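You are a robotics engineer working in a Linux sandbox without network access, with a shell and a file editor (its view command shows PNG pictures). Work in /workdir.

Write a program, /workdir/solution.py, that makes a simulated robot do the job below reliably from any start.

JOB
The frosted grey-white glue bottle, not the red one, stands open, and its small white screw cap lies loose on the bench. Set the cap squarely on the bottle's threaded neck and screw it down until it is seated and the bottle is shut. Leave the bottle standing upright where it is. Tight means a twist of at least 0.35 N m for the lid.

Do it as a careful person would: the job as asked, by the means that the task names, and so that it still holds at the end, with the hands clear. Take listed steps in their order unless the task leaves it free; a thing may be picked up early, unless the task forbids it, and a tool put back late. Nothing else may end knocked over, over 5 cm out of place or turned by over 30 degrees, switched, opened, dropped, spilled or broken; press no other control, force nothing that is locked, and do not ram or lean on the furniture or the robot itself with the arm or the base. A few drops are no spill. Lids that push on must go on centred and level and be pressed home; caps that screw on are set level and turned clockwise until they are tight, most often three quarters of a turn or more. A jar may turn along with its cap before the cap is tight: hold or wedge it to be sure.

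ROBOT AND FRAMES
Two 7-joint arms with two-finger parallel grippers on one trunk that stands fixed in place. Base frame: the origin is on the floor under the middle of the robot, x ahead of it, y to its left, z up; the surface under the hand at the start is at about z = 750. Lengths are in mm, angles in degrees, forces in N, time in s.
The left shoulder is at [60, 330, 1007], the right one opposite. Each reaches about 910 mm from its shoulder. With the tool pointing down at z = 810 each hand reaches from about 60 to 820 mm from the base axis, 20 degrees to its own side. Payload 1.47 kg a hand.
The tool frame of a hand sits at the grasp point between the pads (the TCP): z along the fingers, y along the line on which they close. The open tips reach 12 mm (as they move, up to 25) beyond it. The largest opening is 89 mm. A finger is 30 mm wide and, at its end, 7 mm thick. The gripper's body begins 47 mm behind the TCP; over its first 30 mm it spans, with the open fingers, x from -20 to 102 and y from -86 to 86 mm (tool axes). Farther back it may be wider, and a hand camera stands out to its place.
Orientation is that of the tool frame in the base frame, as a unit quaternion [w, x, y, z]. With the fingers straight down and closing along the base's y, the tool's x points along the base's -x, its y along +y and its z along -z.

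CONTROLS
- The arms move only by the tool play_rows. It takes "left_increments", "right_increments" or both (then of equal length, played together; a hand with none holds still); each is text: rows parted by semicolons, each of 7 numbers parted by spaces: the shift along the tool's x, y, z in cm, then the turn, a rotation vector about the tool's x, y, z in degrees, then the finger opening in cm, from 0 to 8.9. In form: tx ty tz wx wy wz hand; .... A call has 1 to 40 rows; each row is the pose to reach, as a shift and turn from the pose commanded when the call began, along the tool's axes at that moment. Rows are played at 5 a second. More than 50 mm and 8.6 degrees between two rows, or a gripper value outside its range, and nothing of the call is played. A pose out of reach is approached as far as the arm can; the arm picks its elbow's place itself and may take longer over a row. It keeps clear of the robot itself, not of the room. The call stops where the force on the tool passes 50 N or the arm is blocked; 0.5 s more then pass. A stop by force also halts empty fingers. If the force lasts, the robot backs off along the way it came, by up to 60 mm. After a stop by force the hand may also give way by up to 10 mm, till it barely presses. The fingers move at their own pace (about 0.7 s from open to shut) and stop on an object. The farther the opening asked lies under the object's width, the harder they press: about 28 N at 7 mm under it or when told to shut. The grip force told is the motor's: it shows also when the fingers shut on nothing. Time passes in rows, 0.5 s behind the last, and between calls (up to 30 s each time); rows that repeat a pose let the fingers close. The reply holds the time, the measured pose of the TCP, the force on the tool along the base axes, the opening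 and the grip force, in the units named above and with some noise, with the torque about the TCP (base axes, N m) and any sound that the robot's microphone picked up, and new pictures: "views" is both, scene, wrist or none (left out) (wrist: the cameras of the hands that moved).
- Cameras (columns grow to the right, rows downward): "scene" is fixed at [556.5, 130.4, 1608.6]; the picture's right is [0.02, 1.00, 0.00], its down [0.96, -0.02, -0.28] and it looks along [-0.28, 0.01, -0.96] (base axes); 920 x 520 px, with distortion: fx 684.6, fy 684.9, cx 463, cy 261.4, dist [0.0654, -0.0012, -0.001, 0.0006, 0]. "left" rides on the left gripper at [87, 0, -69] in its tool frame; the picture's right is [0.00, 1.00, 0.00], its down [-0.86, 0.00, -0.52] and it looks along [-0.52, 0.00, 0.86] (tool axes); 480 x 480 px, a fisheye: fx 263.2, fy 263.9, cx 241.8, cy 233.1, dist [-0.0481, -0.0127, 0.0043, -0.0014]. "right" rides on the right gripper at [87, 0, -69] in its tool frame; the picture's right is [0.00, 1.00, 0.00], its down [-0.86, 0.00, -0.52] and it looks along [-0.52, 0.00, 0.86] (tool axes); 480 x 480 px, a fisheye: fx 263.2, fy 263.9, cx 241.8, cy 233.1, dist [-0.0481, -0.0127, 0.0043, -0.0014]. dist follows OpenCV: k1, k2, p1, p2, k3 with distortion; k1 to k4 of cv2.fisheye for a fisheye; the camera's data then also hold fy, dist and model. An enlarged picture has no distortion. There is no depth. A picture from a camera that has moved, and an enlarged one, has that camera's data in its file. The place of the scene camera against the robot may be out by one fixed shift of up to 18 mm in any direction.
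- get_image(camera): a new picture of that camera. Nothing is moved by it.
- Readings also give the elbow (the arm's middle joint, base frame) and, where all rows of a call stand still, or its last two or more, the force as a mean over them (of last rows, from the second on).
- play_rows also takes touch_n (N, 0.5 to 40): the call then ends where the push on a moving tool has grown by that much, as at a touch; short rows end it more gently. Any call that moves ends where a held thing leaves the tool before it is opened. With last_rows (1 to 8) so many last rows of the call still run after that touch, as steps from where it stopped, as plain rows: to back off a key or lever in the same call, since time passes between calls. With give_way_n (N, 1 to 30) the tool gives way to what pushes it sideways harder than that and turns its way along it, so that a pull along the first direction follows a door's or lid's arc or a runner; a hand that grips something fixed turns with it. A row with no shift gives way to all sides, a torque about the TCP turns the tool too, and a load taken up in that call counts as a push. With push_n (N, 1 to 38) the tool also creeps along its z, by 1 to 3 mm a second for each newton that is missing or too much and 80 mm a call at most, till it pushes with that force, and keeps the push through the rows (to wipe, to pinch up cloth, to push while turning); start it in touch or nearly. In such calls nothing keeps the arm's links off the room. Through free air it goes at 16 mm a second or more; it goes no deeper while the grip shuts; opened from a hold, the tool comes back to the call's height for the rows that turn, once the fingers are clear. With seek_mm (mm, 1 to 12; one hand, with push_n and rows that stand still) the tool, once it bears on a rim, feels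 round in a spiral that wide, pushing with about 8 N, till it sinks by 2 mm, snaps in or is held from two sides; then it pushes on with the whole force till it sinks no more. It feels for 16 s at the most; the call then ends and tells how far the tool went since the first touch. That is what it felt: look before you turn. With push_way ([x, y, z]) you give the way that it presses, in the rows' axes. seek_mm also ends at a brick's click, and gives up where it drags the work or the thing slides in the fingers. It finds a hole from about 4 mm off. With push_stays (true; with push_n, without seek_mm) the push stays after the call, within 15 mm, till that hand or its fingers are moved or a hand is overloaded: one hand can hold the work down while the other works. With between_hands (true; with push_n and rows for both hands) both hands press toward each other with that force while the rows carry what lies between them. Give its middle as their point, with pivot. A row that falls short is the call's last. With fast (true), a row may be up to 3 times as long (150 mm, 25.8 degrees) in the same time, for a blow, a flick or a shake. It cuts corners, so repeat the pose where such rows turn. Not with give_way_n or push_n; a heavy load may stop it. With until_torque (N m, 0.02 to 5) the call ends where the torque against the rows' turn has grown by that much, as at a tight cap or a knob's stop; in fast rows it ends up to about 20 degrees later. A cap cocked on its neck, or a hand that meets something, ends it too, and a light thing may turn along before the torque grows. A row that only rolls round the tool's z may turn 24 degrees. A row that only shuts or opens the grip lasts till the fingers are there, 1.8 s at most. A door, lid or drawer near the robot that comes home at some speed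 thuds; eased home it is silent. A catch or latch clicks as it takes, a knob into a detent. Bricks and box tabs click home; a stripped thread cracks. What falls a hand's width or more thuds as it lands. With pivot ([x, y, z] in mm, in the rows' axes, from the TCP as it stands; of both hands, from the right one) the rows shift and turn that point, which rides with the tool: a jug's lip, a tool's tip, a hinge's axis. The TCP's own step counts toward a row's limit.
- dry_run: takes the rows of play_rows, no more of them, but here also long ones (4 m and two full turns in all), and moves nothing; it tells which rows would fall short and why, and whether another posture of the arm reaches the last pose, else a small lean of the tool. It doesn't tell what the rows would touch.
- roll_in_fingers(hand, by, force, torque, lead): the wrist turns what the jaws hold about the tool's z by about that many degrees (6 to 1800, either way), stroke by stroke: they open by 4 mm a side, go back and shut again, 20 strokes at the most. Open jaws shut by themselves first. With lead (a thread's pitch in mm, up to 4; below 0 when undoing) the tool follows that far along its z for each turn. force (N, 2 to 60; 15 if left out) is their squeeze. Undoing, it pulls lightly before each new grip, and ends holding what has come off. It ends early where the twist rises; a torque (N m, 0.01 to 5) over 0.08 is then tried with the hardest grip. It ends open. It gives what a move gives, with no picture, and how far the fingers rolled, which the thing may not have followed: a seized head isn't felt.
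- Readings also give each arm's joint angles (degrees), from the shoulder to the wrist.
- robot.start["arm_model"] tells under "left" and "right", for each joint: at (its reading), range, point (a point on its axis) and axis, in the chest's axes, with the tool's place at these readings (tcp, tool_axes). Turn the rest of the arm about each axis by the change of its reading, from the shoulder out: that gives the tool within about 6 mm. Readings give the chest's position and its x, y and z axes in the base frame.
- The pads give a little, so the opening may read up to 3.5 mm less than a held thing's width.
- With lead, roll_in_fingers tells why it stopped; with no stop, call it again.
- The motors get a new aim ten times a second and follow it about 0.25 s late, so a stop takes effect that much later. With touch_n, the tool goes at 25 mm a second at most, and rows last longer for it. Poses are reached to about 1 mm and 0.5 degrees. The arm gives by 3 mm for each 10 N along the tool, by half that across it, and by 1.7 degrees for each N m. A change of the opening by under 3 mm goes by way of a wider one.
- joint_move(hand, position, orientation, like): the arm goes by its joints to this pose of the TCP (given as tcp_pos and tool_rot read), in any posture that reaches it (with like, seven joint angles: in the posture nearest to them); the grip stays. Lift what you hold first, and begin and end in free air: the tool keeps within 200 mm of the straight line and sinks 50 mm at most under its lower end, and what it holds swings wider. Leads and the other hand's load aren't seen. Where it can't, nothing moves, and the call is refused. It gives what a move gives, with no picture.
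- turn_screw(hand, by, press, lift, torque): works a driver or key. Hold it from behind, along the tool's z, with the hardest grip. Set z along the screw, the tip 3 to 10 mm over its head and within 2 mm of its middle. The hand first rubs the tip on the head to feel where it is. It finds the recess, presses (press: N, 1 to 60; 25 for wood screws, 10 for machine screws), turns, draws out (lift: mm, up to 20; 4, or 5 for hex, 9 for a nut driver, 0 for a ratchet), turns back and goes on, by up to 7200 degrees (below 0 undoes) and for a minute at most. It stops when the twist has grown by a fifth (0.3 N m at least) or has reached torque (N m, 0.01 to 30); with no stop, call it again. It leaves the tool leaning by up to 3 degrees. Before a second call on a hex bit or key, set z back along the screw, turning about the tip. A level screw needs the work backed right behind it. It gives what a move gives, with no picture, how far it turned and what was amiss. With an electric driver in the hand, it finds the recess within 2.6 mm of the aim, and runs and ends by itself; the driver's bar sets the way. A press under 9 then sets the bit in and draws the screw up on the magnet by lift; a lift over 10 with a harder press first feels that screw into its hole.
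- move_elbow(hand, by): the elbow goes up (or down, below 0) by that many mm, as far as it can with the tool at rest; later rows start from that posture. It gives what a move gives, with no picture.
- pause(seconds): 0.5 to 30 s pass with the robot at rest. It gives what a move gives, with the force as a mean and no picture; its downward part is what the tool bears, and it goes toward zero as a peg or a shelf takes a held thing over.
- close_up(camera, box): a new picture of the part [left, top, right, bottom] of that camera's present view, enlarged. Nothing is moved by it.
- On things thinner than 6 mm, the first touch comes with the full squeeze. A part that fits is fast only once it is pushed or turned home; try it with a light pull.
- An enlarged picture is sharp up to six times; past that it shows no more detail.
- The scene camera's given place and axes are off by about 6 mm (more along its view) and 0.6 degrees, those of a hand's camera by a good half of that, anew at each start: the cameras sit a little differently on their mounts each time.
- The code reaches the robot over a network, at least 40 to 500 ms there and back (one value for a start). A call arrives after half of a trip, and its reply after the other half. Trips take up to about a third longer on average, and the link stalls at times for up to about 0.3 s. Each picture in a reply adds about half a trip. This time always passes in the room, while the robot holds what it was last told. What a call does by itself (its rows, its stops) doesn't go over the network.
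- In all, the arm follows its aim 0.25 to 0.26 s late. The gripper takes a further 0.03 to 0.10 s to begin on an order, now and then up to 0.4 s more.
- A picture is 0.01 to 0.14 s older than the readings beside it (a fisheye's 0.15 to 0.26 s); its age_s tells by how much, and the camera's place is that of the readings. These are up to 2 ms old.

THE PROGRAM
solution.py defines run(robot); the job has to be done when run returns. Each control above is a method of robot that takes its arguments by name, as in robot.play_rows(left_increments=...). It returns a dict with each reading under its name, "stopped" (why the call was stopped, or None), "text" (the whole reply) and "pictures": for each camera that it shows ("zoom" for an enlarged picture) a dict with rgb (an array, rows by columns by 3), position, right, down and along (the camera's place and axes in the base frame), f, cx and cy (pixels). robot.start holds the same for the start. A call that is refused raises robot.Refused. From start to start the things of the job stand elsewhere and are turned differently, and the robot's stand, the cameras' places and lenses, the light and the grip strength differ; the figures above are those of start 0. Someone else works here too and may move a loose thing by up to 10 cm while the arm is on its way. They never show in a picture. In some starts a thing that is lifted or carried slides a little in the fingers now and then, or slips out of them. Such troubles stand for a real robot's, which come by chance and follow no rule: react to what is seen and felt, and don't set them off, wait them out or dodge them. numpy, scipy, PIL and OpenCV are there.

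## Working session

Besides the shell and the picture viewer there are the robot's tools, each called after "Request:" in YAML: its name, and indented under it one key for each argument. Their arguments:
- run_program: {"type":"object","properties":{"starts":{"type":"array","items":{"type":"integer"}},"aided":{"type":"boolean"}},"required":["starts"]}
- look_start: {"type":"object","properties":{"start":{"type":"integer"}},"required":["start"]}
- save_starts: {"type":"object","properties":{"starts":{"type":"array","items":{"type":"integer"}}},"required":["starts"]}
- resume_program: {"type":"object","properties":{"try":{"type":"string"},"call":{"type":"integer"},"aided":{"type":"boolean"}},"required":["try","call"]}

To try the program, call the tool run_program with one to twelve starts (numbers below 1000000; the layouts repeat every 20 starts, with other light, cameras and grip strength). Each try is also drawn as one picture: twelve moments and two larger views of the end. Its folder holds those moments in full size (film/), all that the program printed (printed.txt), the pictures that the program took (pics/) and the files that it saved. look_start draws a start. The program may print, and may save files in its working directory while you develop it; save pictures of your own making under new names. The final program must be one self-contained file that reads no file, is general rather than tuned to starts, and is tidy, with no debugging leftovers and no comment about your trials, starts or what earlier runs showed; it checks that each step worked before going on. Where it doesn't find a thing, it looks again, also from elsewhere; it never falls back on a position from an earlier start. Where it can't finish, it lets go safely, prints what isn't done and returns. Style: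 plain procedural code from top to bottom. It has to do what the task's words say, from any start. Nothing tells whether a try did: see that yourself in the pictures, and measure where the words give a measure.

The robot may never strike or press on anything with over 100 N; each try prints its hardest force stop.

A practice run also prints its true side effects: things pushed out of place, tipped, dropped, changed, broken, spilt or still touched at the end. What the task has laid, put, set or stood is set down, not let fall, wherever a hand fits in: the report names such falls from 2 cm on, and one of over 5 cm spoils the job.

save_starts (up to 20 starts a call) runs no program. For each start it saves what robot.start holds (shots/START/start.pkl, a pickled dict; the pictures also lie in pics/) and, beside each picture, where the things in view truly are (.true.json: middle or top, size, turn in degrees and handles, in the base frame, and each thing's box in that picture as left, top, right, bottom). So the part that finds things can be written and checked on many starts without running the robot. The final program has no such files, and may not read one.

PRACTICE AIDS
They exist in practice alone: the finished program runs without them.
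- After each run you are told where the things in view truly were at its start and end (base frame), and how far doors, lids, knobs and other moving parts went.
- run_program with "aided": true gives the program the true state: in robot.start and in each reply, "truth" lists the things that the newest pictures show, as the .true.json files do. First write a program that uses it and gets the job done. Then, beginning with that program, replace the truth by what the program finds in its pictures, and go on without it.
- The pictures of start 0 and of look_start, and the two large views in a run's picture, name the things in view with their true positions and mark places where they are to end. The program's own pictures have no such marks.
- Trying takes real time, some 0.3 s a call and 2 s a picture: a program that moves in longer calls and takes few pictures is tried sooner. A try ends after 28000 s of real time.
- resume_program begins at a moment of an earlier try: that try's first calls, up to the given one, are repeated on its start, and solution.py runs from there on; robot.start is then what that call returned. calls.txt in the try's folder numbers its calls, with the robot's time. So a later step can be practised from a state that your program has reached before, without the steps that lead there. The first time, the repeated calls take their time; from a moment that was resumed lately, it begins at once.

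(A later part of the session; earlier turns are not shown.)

```bash
cd /workdir; ls; ls dev runs; cat dev/lib.py; cat dev/e8.py
```

```text
dev
pics
runs
shots
solution.py
start0
t1.py
t2.py
dev:
e1.py
e2.py
e3.py
e4.py
e5.py
e6.py
e7.py
e8.py
kin.py
kin2.py
kin3.py
kin4.py
lib.py
mont.py
sheet.py
tp.py

runs:
002_start14
003_start14
004_start14
005_start14
006_start14
007_start14
008_start0
008_start1
008_start12
008_start17
008_start6
008_start9
009_start10
009_start11
009_start13
009_start19
009_start2
009_start3
009_start4
009_start5
009_start7
009_start8
import numpy as np, cv2, pickle
from scipy.spatial.transform import Rotation as Rot
def pose(r,h):
    w,x,y,z=r[h+'_tool_rot']
    return np.array(r[h+'_tcp_pos'],float),Rot.from_quat([x,y,z,w]).as_matrix()
def quat(R):
    x,y,z,w=Rot.from_matrix(R).as_quat(); return [float(w),float(x),float(y),float(z)]
def down(yaw):
    return Rot.from_euler('z',yaw,degrees=True).as_matrix()@np.diag([-1.,1,-1])
def side(head,tilt):
    a,t=np.radians(head),np.radians(tilt)
    z=np.array([np.cos(a)*np.cos(t),np.sin(a)*np.cos(t),-np.sin(t)])
    x=np.array([np.cos(a)*np.sin(t),np.sin(a)*np.sin(t),np.cos(t)])
    return np.column_stack([x,np.cross(z,x),z])
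def rows_to(p0,R0,p,R,gap,step=35,turn=7.5,n=None,hold=1):
    d=R0.T@(np.array(p,float)-p0); w=Rot.from_matrix(R0.T@R).as_rotvec(degrees=True)
    if n is None: n=int(max(1,np.ceil(np.linalg.norm(d)/step),np.ceil(np.linalg.norm(w)/turn)))
    return '; '.join(' '.join('%.3f'%v for v in [*(d*min(k,n)/n/10),*(w*min(k,n)/n),gap/10]) for k in range(1,n+1+hold))
class S: pass
def go(robot,r,h,p,R,gap,step=35,turn=7.5,hold=1,**kw):
    p0,R0=pose(r,h)
    r=robot.play_rows(**{h+'_increments':rows_to(p0,R0,p,R,gap,step,turn,hold=hold)},**kw)
    p1,R1=pose(r,h)
    print(h,'go',np.round(p,1),'err',np.round(p1-p,1),np.round(np.degrees(Rot.from_matrix(R.T@R1).magnitude()),2),'F',r[h+'_ft_force'],'T',r[h+'_wrist_torque'],'gap',r[h+'_finger_gap'],r[h+'_finger_force'],'q',r[h+'_joint angles'],r['stopped'])
    return r
def truth(r,name,near=None):
    ts=r['truth']
    if isinstance(ts,dict): ts=ts.get('things',ts)
    c=[t for t in ts if t['name']==name]
    if name=='lid': c=sorted(c,key=lambda t:t['centre'][0])
    return c[0] if c else None
def fk(m,q,chest=np.array([0,0,1007.])):
    R=np.eye(3);t=chest.copy();pts=[];axs=[]
    for p,a,q0,qi in zip(m['point'],m['axis'],m['at'],q):
        p=np.array(p);a=np.array(a)/np.linalg.norm(a)
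        pts.append(R@p+t);axs.append(R@a)
        Ri=cv2.Rodrigues(a*np.radians(qi-q0))[0]
        t=t+R@(p-Ri@p);R=R@Ri
    return R@np.array(m['tcp'])+t,R@np.array(m['tool_axes']).T,np.array(pts),np.array(axs)
def ik2(m,p,R,q,fix=None,it=40):
    q=np.array(q,float)
    for _ in range(it):
        a,B,P,A=fk(m,q)
        e=np.r_[p-a,200*cv2.Rodrigues(R@B.T)[0].ravel()]
        if np.linalg.norm(e)<.3: break
        J=np.vstack([np.cross(A,a-P).T,200*A.T])
        if fix is not None: J[:,fix]=0
        dq=np.degrees(J.T@np.linalg.solve(J@J.T+25*np.eye(6),e))
        q=q+dq*min(1,20/np.abs(dq).max())
    return (q+180)%360-180,np.linalg.norm(e),P
def show(tag,r,h):
    print(tag,h,'t',r['t'],r[h+'_tcp_pos'],r[h+'_tool_rot'],'F',r[h+'_ft_force'],'T',r[h+'_wrist_torque'],'gap',r[h+'_finger_gap'],r[h+'_finger_force'],'q',r[h+'_joint angles'],r['stopped'])
    extra=[l for l in r['text'].split('\n') if not l.startswith(('left_','right_','t:','chest'))]
    if extra: print('     ',extra)
def show(tag,r,h):
    p,R=pose(r,h)
    print(tag,r['t'],p,'tilt',np.round(np.degrees(R[:2,2]),1),'F',r[h+'_ft_force'],'T',r[h+'_wrist_torque'],'g',r[h+'_finger_gap'],r[h+'_finger_force'],'j7',r[h+'_joint angles'][6],[l for l in r['text'].split('\n') if not l.startswith(('left_','right_','t:','chest')) and 'joints allow' not in l],{k:v for k,v in r.items() if not k.startswith(('left','right','chest')) and k not in('t','text','stopped','pictures','truth','arm_model')} or '')
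def tr(r):
    print('    truth',[(t['name'],t['centre'],t['yaw'],t['tilt']) for t in (truth(r,'lid'),truth(r,'glue bottle')) if t])
SIDE={'left':1,'right':-1}
UP=np.array([0,0,1.])
def solve(m,p,R,like,weight):
    like=np.array(like,float);q=like.copy();W=np.diag(np.square(weight))
    for _ in range(30):
        a,B,P,A=fk(m,q)
        e=np.r_[p-a,200*cv2.Rodrigues(R@B.T)[0].ravel()]
        J=np.vstack([np.cross(A,a-P).T,200*A.T])
        dq=np.degrees(np.linalg.solve(J.T@J+W+100*np.eye(7),J.T@e+W@np.radians(like-q)))
        q+=dq*min(1,20/np.abs(dq).max())
    return q,np.linalg.norm(e),P
def line_gap(a,b,xy):
    return min(np.linalg.norm((a+(b-a)*s)[:2]-xy) for s in np.linspace(0,1,9))
def plan_hold(M,h,b):
    m=M[h];lo,hi=np.array(m['range']).T;best=(-1e9,)
    az=np.degrees(np.arctan2(b[1]-SIDE[h]*330,b[0]-60))
    for like,phis in (([50,45,-35,120,120,95,-140],(35,45,55,65)),([-5,58,48,112,40,65,-140],(65,75,85,95))):
        for phi in phis:
            R=side(az-SIDE[h]*phi,8);u=R[:,2]*[1,1,0];g=np.array([b[0],b[1],812.])
            q,w,sc=like,[1,6,6,1,12,6,22],[]
            for p in (g,g-110*u,g-130*u+95*UP,g-150*u+190*UP):
                q,e,P=solve(m,p,R,q,w);w=[5]*7
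                sc+=[3*min((q-lo).min(),(hi-q).min()),120-20*e,line_gap(P[0],P[3],[-110,0])-100,line_gap(P[3],P[4],b[:2])-130,2*(P[4][2]-850),340-2*q[3],2*abs(q[5]),max(520,b[0]+60)+40-P[4][0]]
            if min(sc)>best[0]: best=(min(sc),R,q,phi,int(np.argmin(sc)))
    return best
def glide(robot,r,h,p,R,gap,step=40,**kw):
    p0,R0=pose(r,h);d=R0.T@(np.array(p,float)-p0);w=Rot.from_matrix(R0.T@R).as_rotvec(degrees=True)
    n=int(min(38,max(2,np.ceil(1.5*np.linalg.norm(d)/step),np.ceil(1.5*np.linalg.norm(w)/8))))
    s=np.minimum(np.arange(1,n+2)/n,1);s=s*s*(3-2*s)
    r=robot.play_rows(**{h+'_increments':'; '.join(' '.join('%.3f'%v for v in [*(d*k/10),*(w*k),gap/10]) for k in s)},**kw)
    e=np.linalg.norm(pose(r,h)[0]-p)
    if (e>5 or r['stopped']) and not kw: print('   glide',h,np.round(p),'err',round(e,1),r['stopped'],r[h+'_joint angles'])
    return r
def exact(robot,r,h,p,R,gap):
    for k in range(3):
        r=glide(robot,r,h,p,R,gap,step=20)
        if np.linalg.norm(pose(r,h)[0]-p)<.4:break
    return r
def roll(robot,h,a,gap,rate=20,**kw):
    n=int(np.ceil(abs(a)/rate))
    return robot.play_rows(**{h+'_increments':'; '.join(f'0 0 0 0 0 {a*min(i,n)/n:.2f} {gap/10}' for i in range(1,n+3))},**kw)
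def grip(robot,h,gap): return robot.play_rows(**{h+'_increments':f'0 0 0 0 0 0 {gap/10}; 0 0 0 0 0 0 {gap/10}'})
LOG=[]
def snap(robot,tag,cam,box=None):
    r=robot.close_up(camera=cam,box=box) if box else robot.get_image(camera=cam)
    LOG.append((tag,cam,r));return r
def rel(r,rr,h):
    t=truth(rr,'lid')
    if t is None: return None
    p,R=pose(r,h);return np.round(R.T@(np.array(t['centre'])-p),1).tolist(),t['tilt']
def run(robot):
    try: job(robot)
    finally: pickle.dump(LOG,open('log.pkl','wb'))

def proj(c,P):
    d=np.asarray(P,float)-c['position'];x,y,z=d@c['right'],d@c['down'],d@c['along']
    rr=np.hypot(x,y)+1e-9;th=np.arctan2(rr,z);k=c['dist'];td=th*(1+k[0]*th**2+k[1]*th**4+k[2]*th**6+k[3]*th**8)
    return np.array([c['cx']+c['f']*td*x/rr,c['cy']+c['fy']*td*y/rr])
def job(robot):
    r=robot.start; M=r['arm_model']
    b=np.array(truth(r,'glue bottle')['centre']); c=np.array(truth(r,'lid')['centre'])
    def upd(tag,x):
        for name,v in(('glue bottle',b),('lid',c)):
            t=truth(x,name)
            if t and (name!='lid' or t['centre'][2]<770):
                if np.linalg.norm(v-t['centre'])>3: print('MOVED',tag,r['t'],name,v,t['centre'],t['tilt'])
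                v[:]=t['centre']
    def zoom(tag,h,P,rad):
        c0=dict(robot.start['pictures'][h]);p0,R0=pose(robot.start,h);p,R=pose(r,h);T=R@R0.T
        c0['position']=p+T@(c0['position']-p0)
        for k in('right','down','along'):c0[k]=T@c0[k]
        uv=proj(c0,P);w=max(45,c0['f']*rad/np.linalg.norm(P-c0['position']));uv=np.clip(uv,w,480-w)
        x=snap(robot,tag,h,[int(v) for v in(*(uv-w),*(uv+w))]);x['state']={k:v for k,v in r.items() if k.startswith(('left','right'))};return x
    H,C=('right','left') if b[1]>0 else ('left','right')
    r=robot.joint_move(hand=H,position=[300,SIDE[H]*360,1080],orientation=quat(down(SIDE[H]*30)),like=[28,-51,-20,135,-15,94,-136])
    r=robot.joint_move(hand=C,position=[420,SIDE[C]*200,1060],orientation=quat(down(180)),like=[20,-10,0,120,0,70,20])
    for cam in('scene','left','right'): upd('park',snap(robot,'park',cam))
    r=glide(robot,r,C,[c[0],c[1],950],down(180),50)
    upd('over',snap(robot,'over',C))
    r=glide(robot,r,C,[c[0],c[1],950],down(95),50)
    r=glide(robot,r,C,[c[0],c[1],860],down(95),50)
    upd('near1',zoom('near1',C,c,40))
    r=glide(robot,r,C,[c[0],c[1],860],down(265),50)
    upd('near2',zoom('near2',C,c,40))
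    to=np.degrees(np.arctan2(*(b-c)[1::-1]))
    yaw=to if np.linalg.norm((b-c)[:2])<170 else 180
    if np.cos(np.radians(yaw-180))<-.3: yaw=180+np.sign(np.sin(np.radians(yaw-180)))*105
    r=glide(robot,r,C,[c[0],c[1],860],down(180),50)
    r=glide(robot,r,C,[c[0],c[1],800],down(yaw),50)
    upd('low',zoom('low',C,c,40))
    r=exact(robot,r,C,[c[0],c[1],777],down(yaw),50)
    r=grip(robot,C,0);print('grip',r[C+'_finger_gap'],r[C+'_finger_force'],end=' | ')
    def inhand(tag):
        nonlocal r
        if r[C+'_finger_gap']<20 or r['stopped']:
            print('LOST',tag,r['t'],r['stopped'],r[C+'_tcp_pos'],r[C+'_finger_gap']);r=robot.pause(seconds=2);print(r['text'][-200:],truth(snap(robot,'lost','scene'),'lid'),truth(snap(robot,'lost',C),'lid'));return False
        p,R=pose(r,C);x=zoom(tag,C,p+18*R[:,2],30);inhand.v=rel(r,x,C);print(tag,inhand.v,end=' | ')
        return True
    r=glide(robot,r,C,[c[0],c[1],950],down(yaw),0)
    if not inhand('lift'):return
    sc,R,q,phi,why=plan_hold(M,H,b);u=R[:,2]*[1,1,0];u/=np.linalg.norm(u)
    a=np.degrees(np.arctan2(u[1],u[0]));a=a if np.cos(np.radians(a-180))>0 else a+180
    r=glide(robot,r,C,np.r_[(b+90*u)[:2],950],down(a),0)
    if not inhand('wait'):return
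    g=np.r_[b[:2],812]
    r=robot.joint_move(hand=H,position=list(g-150*u+190*UP),orientation=quat(R),like=list(q))
    upd('high',snap(robot,'high',H));g=np.r_[b[:2],812]
    r=glide(robot,r,H,g-110*u,R,89)
    upd('pre',snap(robot,'pre',H));zoom('prez',H,g+20*UP,70);g=np.r_[b[:2],812]
    r=exact(robot,r,H,g-50*u,R,89);upd('close',zoom('close',H,g+45*UP,38))
    r=exact(robot,r,H,g-6*u,R,89)
    r=grip(robot,H,0);print('hold',H,int(sc),phi,r[H+'_finger_gap'],r[H+'_finger_force'],end=' | ')
    upd('held',zoom('held',H,g+50*UP,28))
    r=glide(robot,r,C,[b[0],b[1],950],down(a),0)
    r=glide(robot,r,C,[b[0],b[1],920],down(a),0)
    if not inhand('hover'):return
    zoom('above1',H,g+82*UP,32)
    off=down(a)@inhand.v[0]
    r=exact(robot,r,C,np.r_[b[:2],886]-off,down(a),0)
    if not inhand('hover2'):return
    zoom('above2',H,g+70*UP,28)
    z0=pose(r,C)[0][2]
    r=glide(robot,r,C,np.r_[b[:2],868]-off,down(a),0,step=2,touch_n=3);dz=z0-pose(r,C)[0][2];print('\ntouch',round(dz,1),end=' ')
    zoom('touch',H,g+60*UP,28)
    if dz<10:
        r=robot.play_rows(**{C+'_increments':'; '.join(['0 0 0 0 0 0 0']*4)},push_n=5,seek_mm=6);dz=z0-pose(r,C)[0][2];print('seek',round(dz,1),end=' ')
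        zoom('sunk',H,g+60*UP,28)
    if dz<10: return
    p,Rc=pose(r,C);p=p+Rc@inhand.v[0]
    r=robot.play_rows(**{C+'_increments':'0 0 -0.1 0 0 0 4; 0 0 -0.1 0 0 0 4'})
    j7=r[C+'_joint angles'][6]*-SIDE[C]
    r=roll(robot,C,-150-j7,40)
    r=exact(robot,r,C,[p[0],p[1],890.5],down(np.degrees(np.arctan2(*-pose(r,C)[1][1::-1,0]))),40)
    r=grip(robot,C,0);j0=r[C+'_joint angles'][6]
    r=roll(robot,C,220,0,rate=10,push_n=4,until_torque=.2)
    if not r['stopped']: r=roll(robot,C,80,0,rate=2.5,push_n=4,until_torque=.2)
    for k in range(14):
        r=roll(robot,C,3,0);T=(r[C+'_wrist_torque'][2]-r[H+'_wrist_torque'][2])/2
        if T>.5:break
    print((round(abs(r[C+'_joint angles'][6]-j0)),round(T,2)),k,end='')
    r=grip(robot,C,45);p,Rc=pose(r,C);r=glide(robot,r,C,p+100*UP,Rc,45)
    x=zoom('done',H,g+55*UP,28);tr(x)
    r=grip(robot,H,89);r=glide(robot,r,H,g-110*u,R,89);zoom('endz',H,g+20*UP,70);r=glide(robot,r,H,g-150*u+190*UP,R,89)
```

```bash
cd /workdir; cat dev/mont.py dev/sheet.py; ls shots/0 shots/0/pics; cat shots/0/pics/*scene.true.json | head -c 3000; ls runs/009_start8 runs/009_start8/pics | head -80
```

```text
import sys,cv2,numpy as np
def mont(ims,cols,size=None):
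    if size: ims=[cv2.resize(i,None,fx=size/max(i.shape[:2]),fy=size/max(i.shape[:2]),interpolation=cv2.INTER_AREA if size<max(i.shape[:2]) else cv2.INTER_CUBIC) for i in ims]
    H=max(i.shape[0] for i in ims);W=max(i.shape[1] for i in ims)
    n=-(-len(ims)//cols); o=np.zeros((n*H,cols*W,3),np.uint8)
    for k,i in enumerate(ims):
        if i.ndim==2:i=np.dstack([i]*3)
        o[k//cols*H:k//cols*H+i.shape[0],k%cols*W:k%cols*W+i.shape[1]]=i
    return o
if __name__=='__main__':
    cv2.imwrite(sys.argv[1],mont([cv2.imread(f) for f in sys.argv[4:]],int(sys.argv[2]),int(sys.argv[3]) or None))
import sys,pickle,glob,cv2,numpy as np
from mont import mont
def load(d): return pickle.load(open(d+'/log.pkl','rb'))
def pic(r): return list(r['pictures'].values())[0]
if __name__=='__main__':
    tags=sys.argv[2].split(',');ims=[]
    for d in sys.argv[3:]:
        L=load(d)
        for t in tags:
            x=[r for tag,cam,r in L if tag==t]
            im=pic(x[0])['rgb'][:,:,::-1].copy() if x else np.zeros((480,480,3),np.uint8)
            cv2.putText(im,d.split('start')[-1]+' '+t,(5,25),0,.8,(0,0,255),2);ims.append(im)
    cv2.imwrite('/workdir/pics/a.png',mont(ims,len(tags),int(sys.argv[1])))
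shots/0:
pics
start.pkl

shots/0/pics:
000_left.json
000_left.png
000_left.true.json
000_right.json
000_right.png
000_right.true.json
000_scene.json
000_scene.png
000_scene.true.json
{"time_s": 0.0, "things": [{"name": "glue bottle", "centre": [493.0, 156.0, 811.0], "size": [55.0, 55.0, 123.0], "yaw": -90.0, "tilt": 0, "foot_top_z": [750.0, 873.0], "box": [459, 377, 509, 430]}, {"name": "lid", "centre": [470.0, -20.0, 758.0], "size": [28.0, 28.0, 16.0], "yaw": 90.0, "tilt": 0, "foot_top_z": [750.0, 766.0], "box": [325, 378, 350, 402]}, {"name": "lid", "centre": [700.0, 200.0, 878.0], "size": [28.0, 28.0, 16.0], "yaw": 46.0, "tilt": 0, "foot_top_z": [870.0, 886.0]}]}runs/009_start8:
calls.txt
film
film.png
log.pkl
pics
printed.txt
solution.py

runs/009_start8/pics:
000_left.json
000_left.png
000_right.json
000_right.png
000_scene.json
000_scene.png
004_scene.json
004_scene.png
005_left.json
005_left.png
006_right.json
006_right.png
008_left.json
008_left.png
013_zoom.json
013_zoom.png
016_zoom.json
016_zoom.png
020_zoom.json
020_zoom.png
029_scene.json
029_scene.png
030_left.json
030_left.png
```

```bash
cd /workdir/dev; python3 mont.py ../pics/a.png 4 480 ../shots/{0,1,2,3,4,5,6,7,8,9,10,11,12,13,14,15,16,17,18,19}/pics/000_scene.png; cat ../runs/009_start8/printed.txt; cat ../runs/009_start4/printed.txt; cat ../runs/009_start8/calls.txt | cut -c1-150
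```

```text
grip 27.7 28.0 |    glide left [470. -70. 950.] err 3.1 stopped in row 8 (left hand): the held thing left the tool; the commanded pose is now the measured one [35.0, 21.2, 11.0, 93.1, -4.2, 66.1, 46.8]
LOST lift 41.1 stopped in row 8 (left hand): the held thing left the tool; the commanded pose is now the measured one [470.7, -70.7, 947.1] 0.1
_joint angles: [27.8, -51.3, -20.1, 135.4, -15.7, 93.8, -136.0]
right_elbow: [-108.3, -439.0, 1228.5]
chest position: [0.1, 0.1, 1007.1]
chest axes: [[1.0, 0.0, 0.0], [0.0, 1.0, 0.0], [0.0, 0.0, 1.0]] {'name': 'lid', 'centre': [482.0, 13.0, 758.0], 'size': [28.0, 28.0, 16.0], 'yaw': -110.0, 'tilt': 180, 'foot_top_z': [750.0, 766.0]} {'name': 'lid', 'centre': [482.0, 13.0, 758.0], 'size': [28.0, 28.0, 16.0], 'yaw': -110.0, 'tilt': 180, 'foot_top_z': [750.0, 766.0]}
grip 27.4 27.9 | lift ([0.6, -0.2, 18.7], 1) |    glide left [270. 273. 950.] err 153.8 stopped in row 10 (left hand): the held thing left the tool; the commanded pose is now the measured one [32.0, -25.5, 3.8, 144.2, 2.0, 61.0, -1.4]
LOST wait 37.7 stopped in row 10 (left hand): the held thing left the tool; the commanded pose is now the measured one [331.6, 131.6, 951.3] 0.4
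joint angles: [27.7, -51.2, -20.1, 135.3, -15.5, 93.9, -136.3]
right_elbow: [-105.6, -440.6, 1227.8]
chest position: [0.0, -0.1, 1006.9]
chest axes: [[1.0, 0.0, 0.0], [0.0, 1.0, 0.0], [0.0, 0.0, 1.0]] {'name': 'lid', 'centre': [387.0, 40.0, 758.0], 'size': [28.0, 28.0, 16.0], 'yaw': 126.0, 'tilt': 0, 'foot_top_z': [750.0, 766.0]} {'name': 'lid', 'centre': [387.0, 40.0, 758.0], 'size': [28.0, 28.0, 16.0], 'yaw': 126.0, 'tilt': 0, 'foot_top_z': [750.0, 766.0]}
1 2.0 s joint_move
2 5.7 s joint_move
3 6.0 s get_image
4 6.6 s get_image
5 7.1 s get_image
6 10.9 s play_rows
7 11.2 s get_image
8 15.8 s play_rows
9 17.6 s play_rows
10 18.0 s close_up
11 25.6 s play_rows
12 25.9 s close_up
13 30.3 s play_rows
14 32.0 s play_rows
15 32.4 s close_up
16 34.0 s play_rows
17 35.4 s play_rows
18 36.9 s play_rows
19 38.6 s play_rows
20 41.1 s play_rows
21 43.9 s pause
22 44.4 s get_image
23 44.9 s get_image
```

View /workdir/pics/a.png

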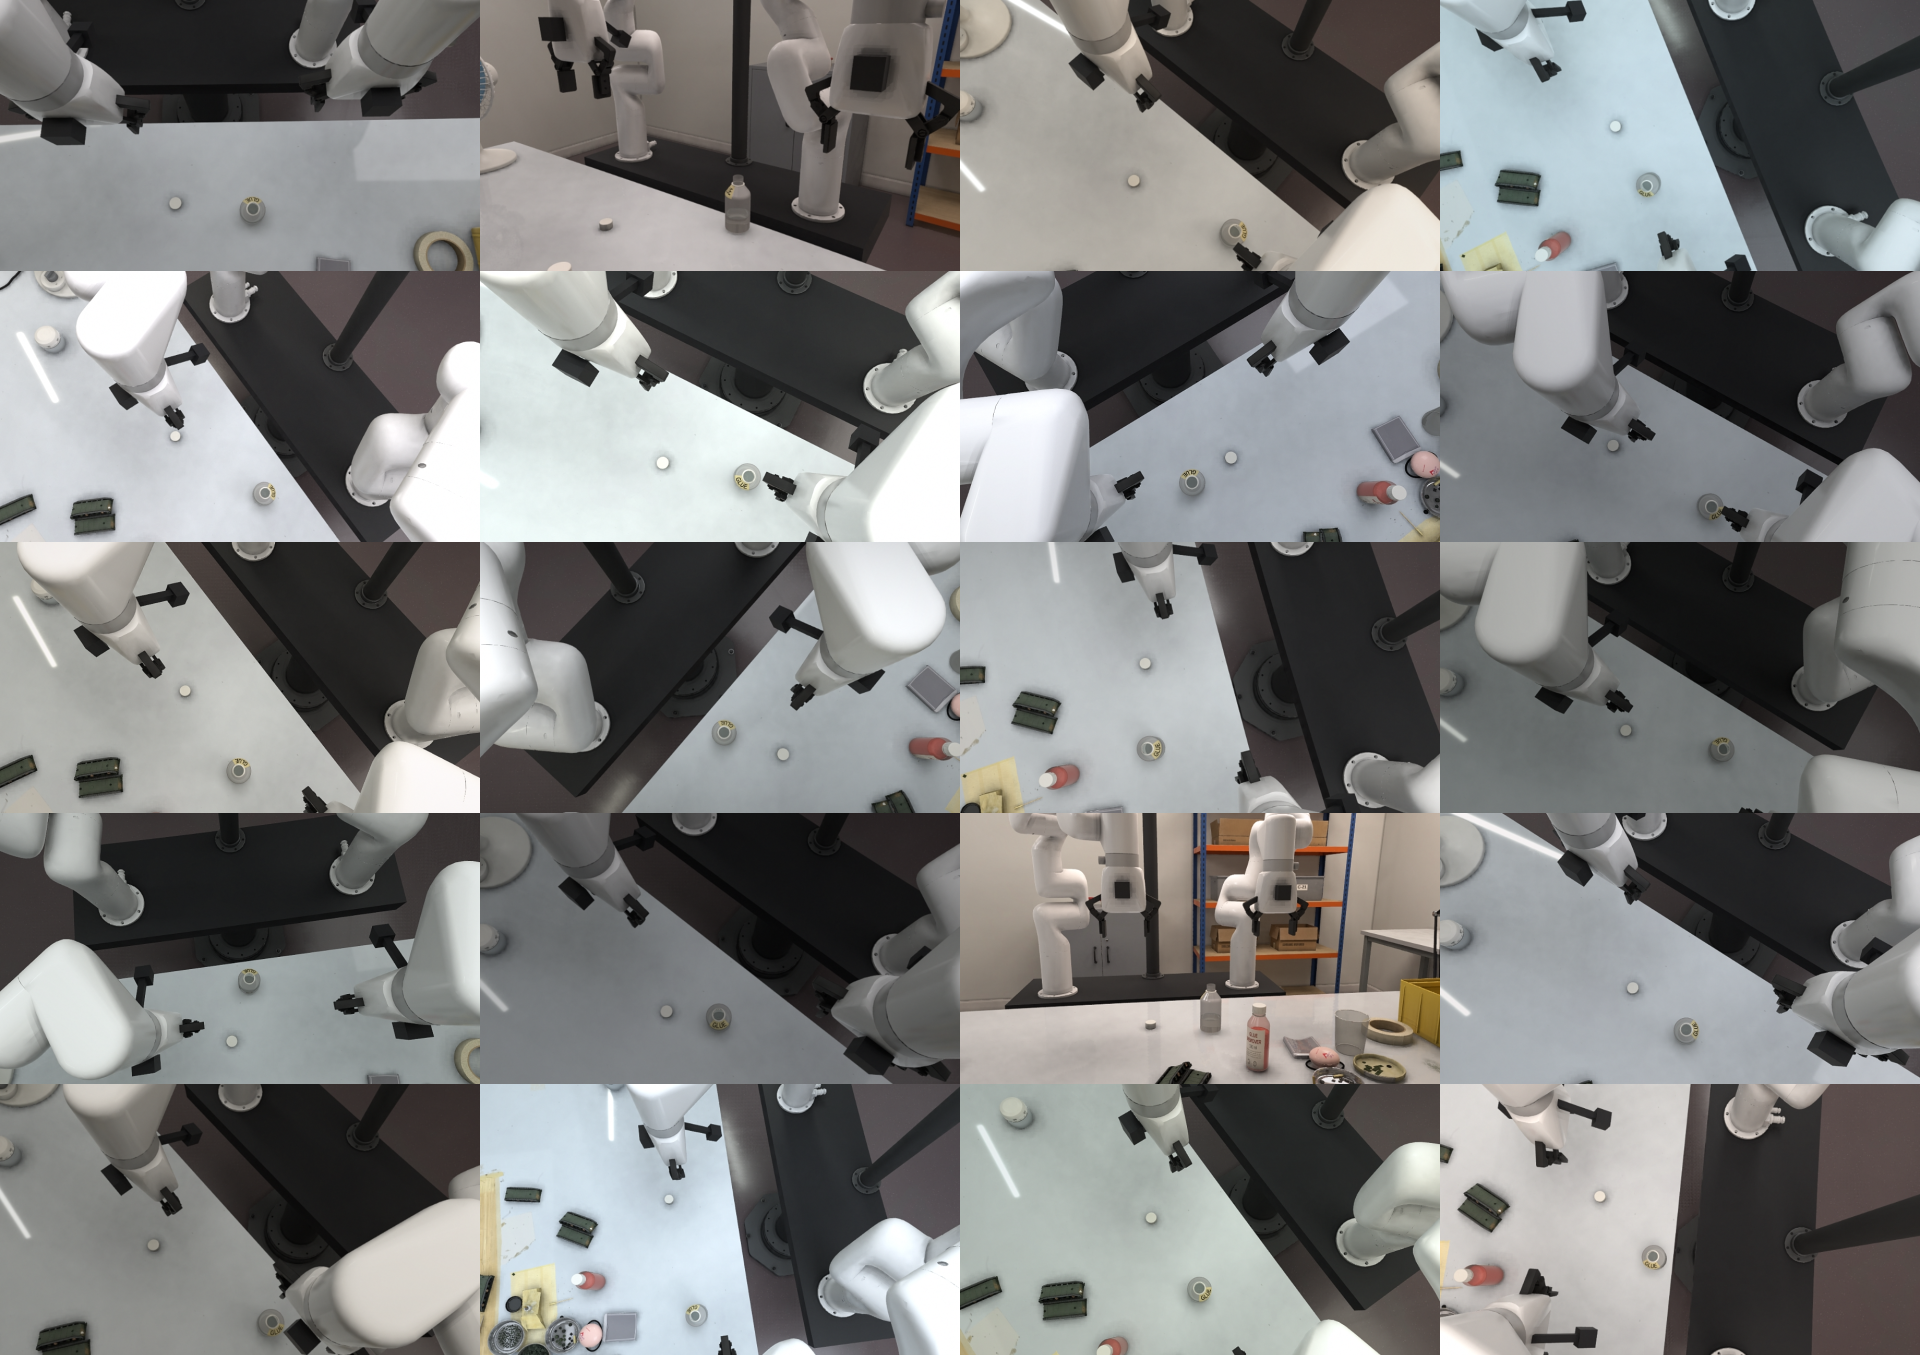

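```bash
cd /workdir/dev; python3 sheet.py 300 over,near1,low,lift,pre,prez ../runs/009_start{2,3,5,11}; cp ../pics/a.png ../pics/b.png;  python3 sheet.py 300 close,held,above1,above2,touch,done ../runs/009_start{2,3,5,11}
```

```text
(no output)
```

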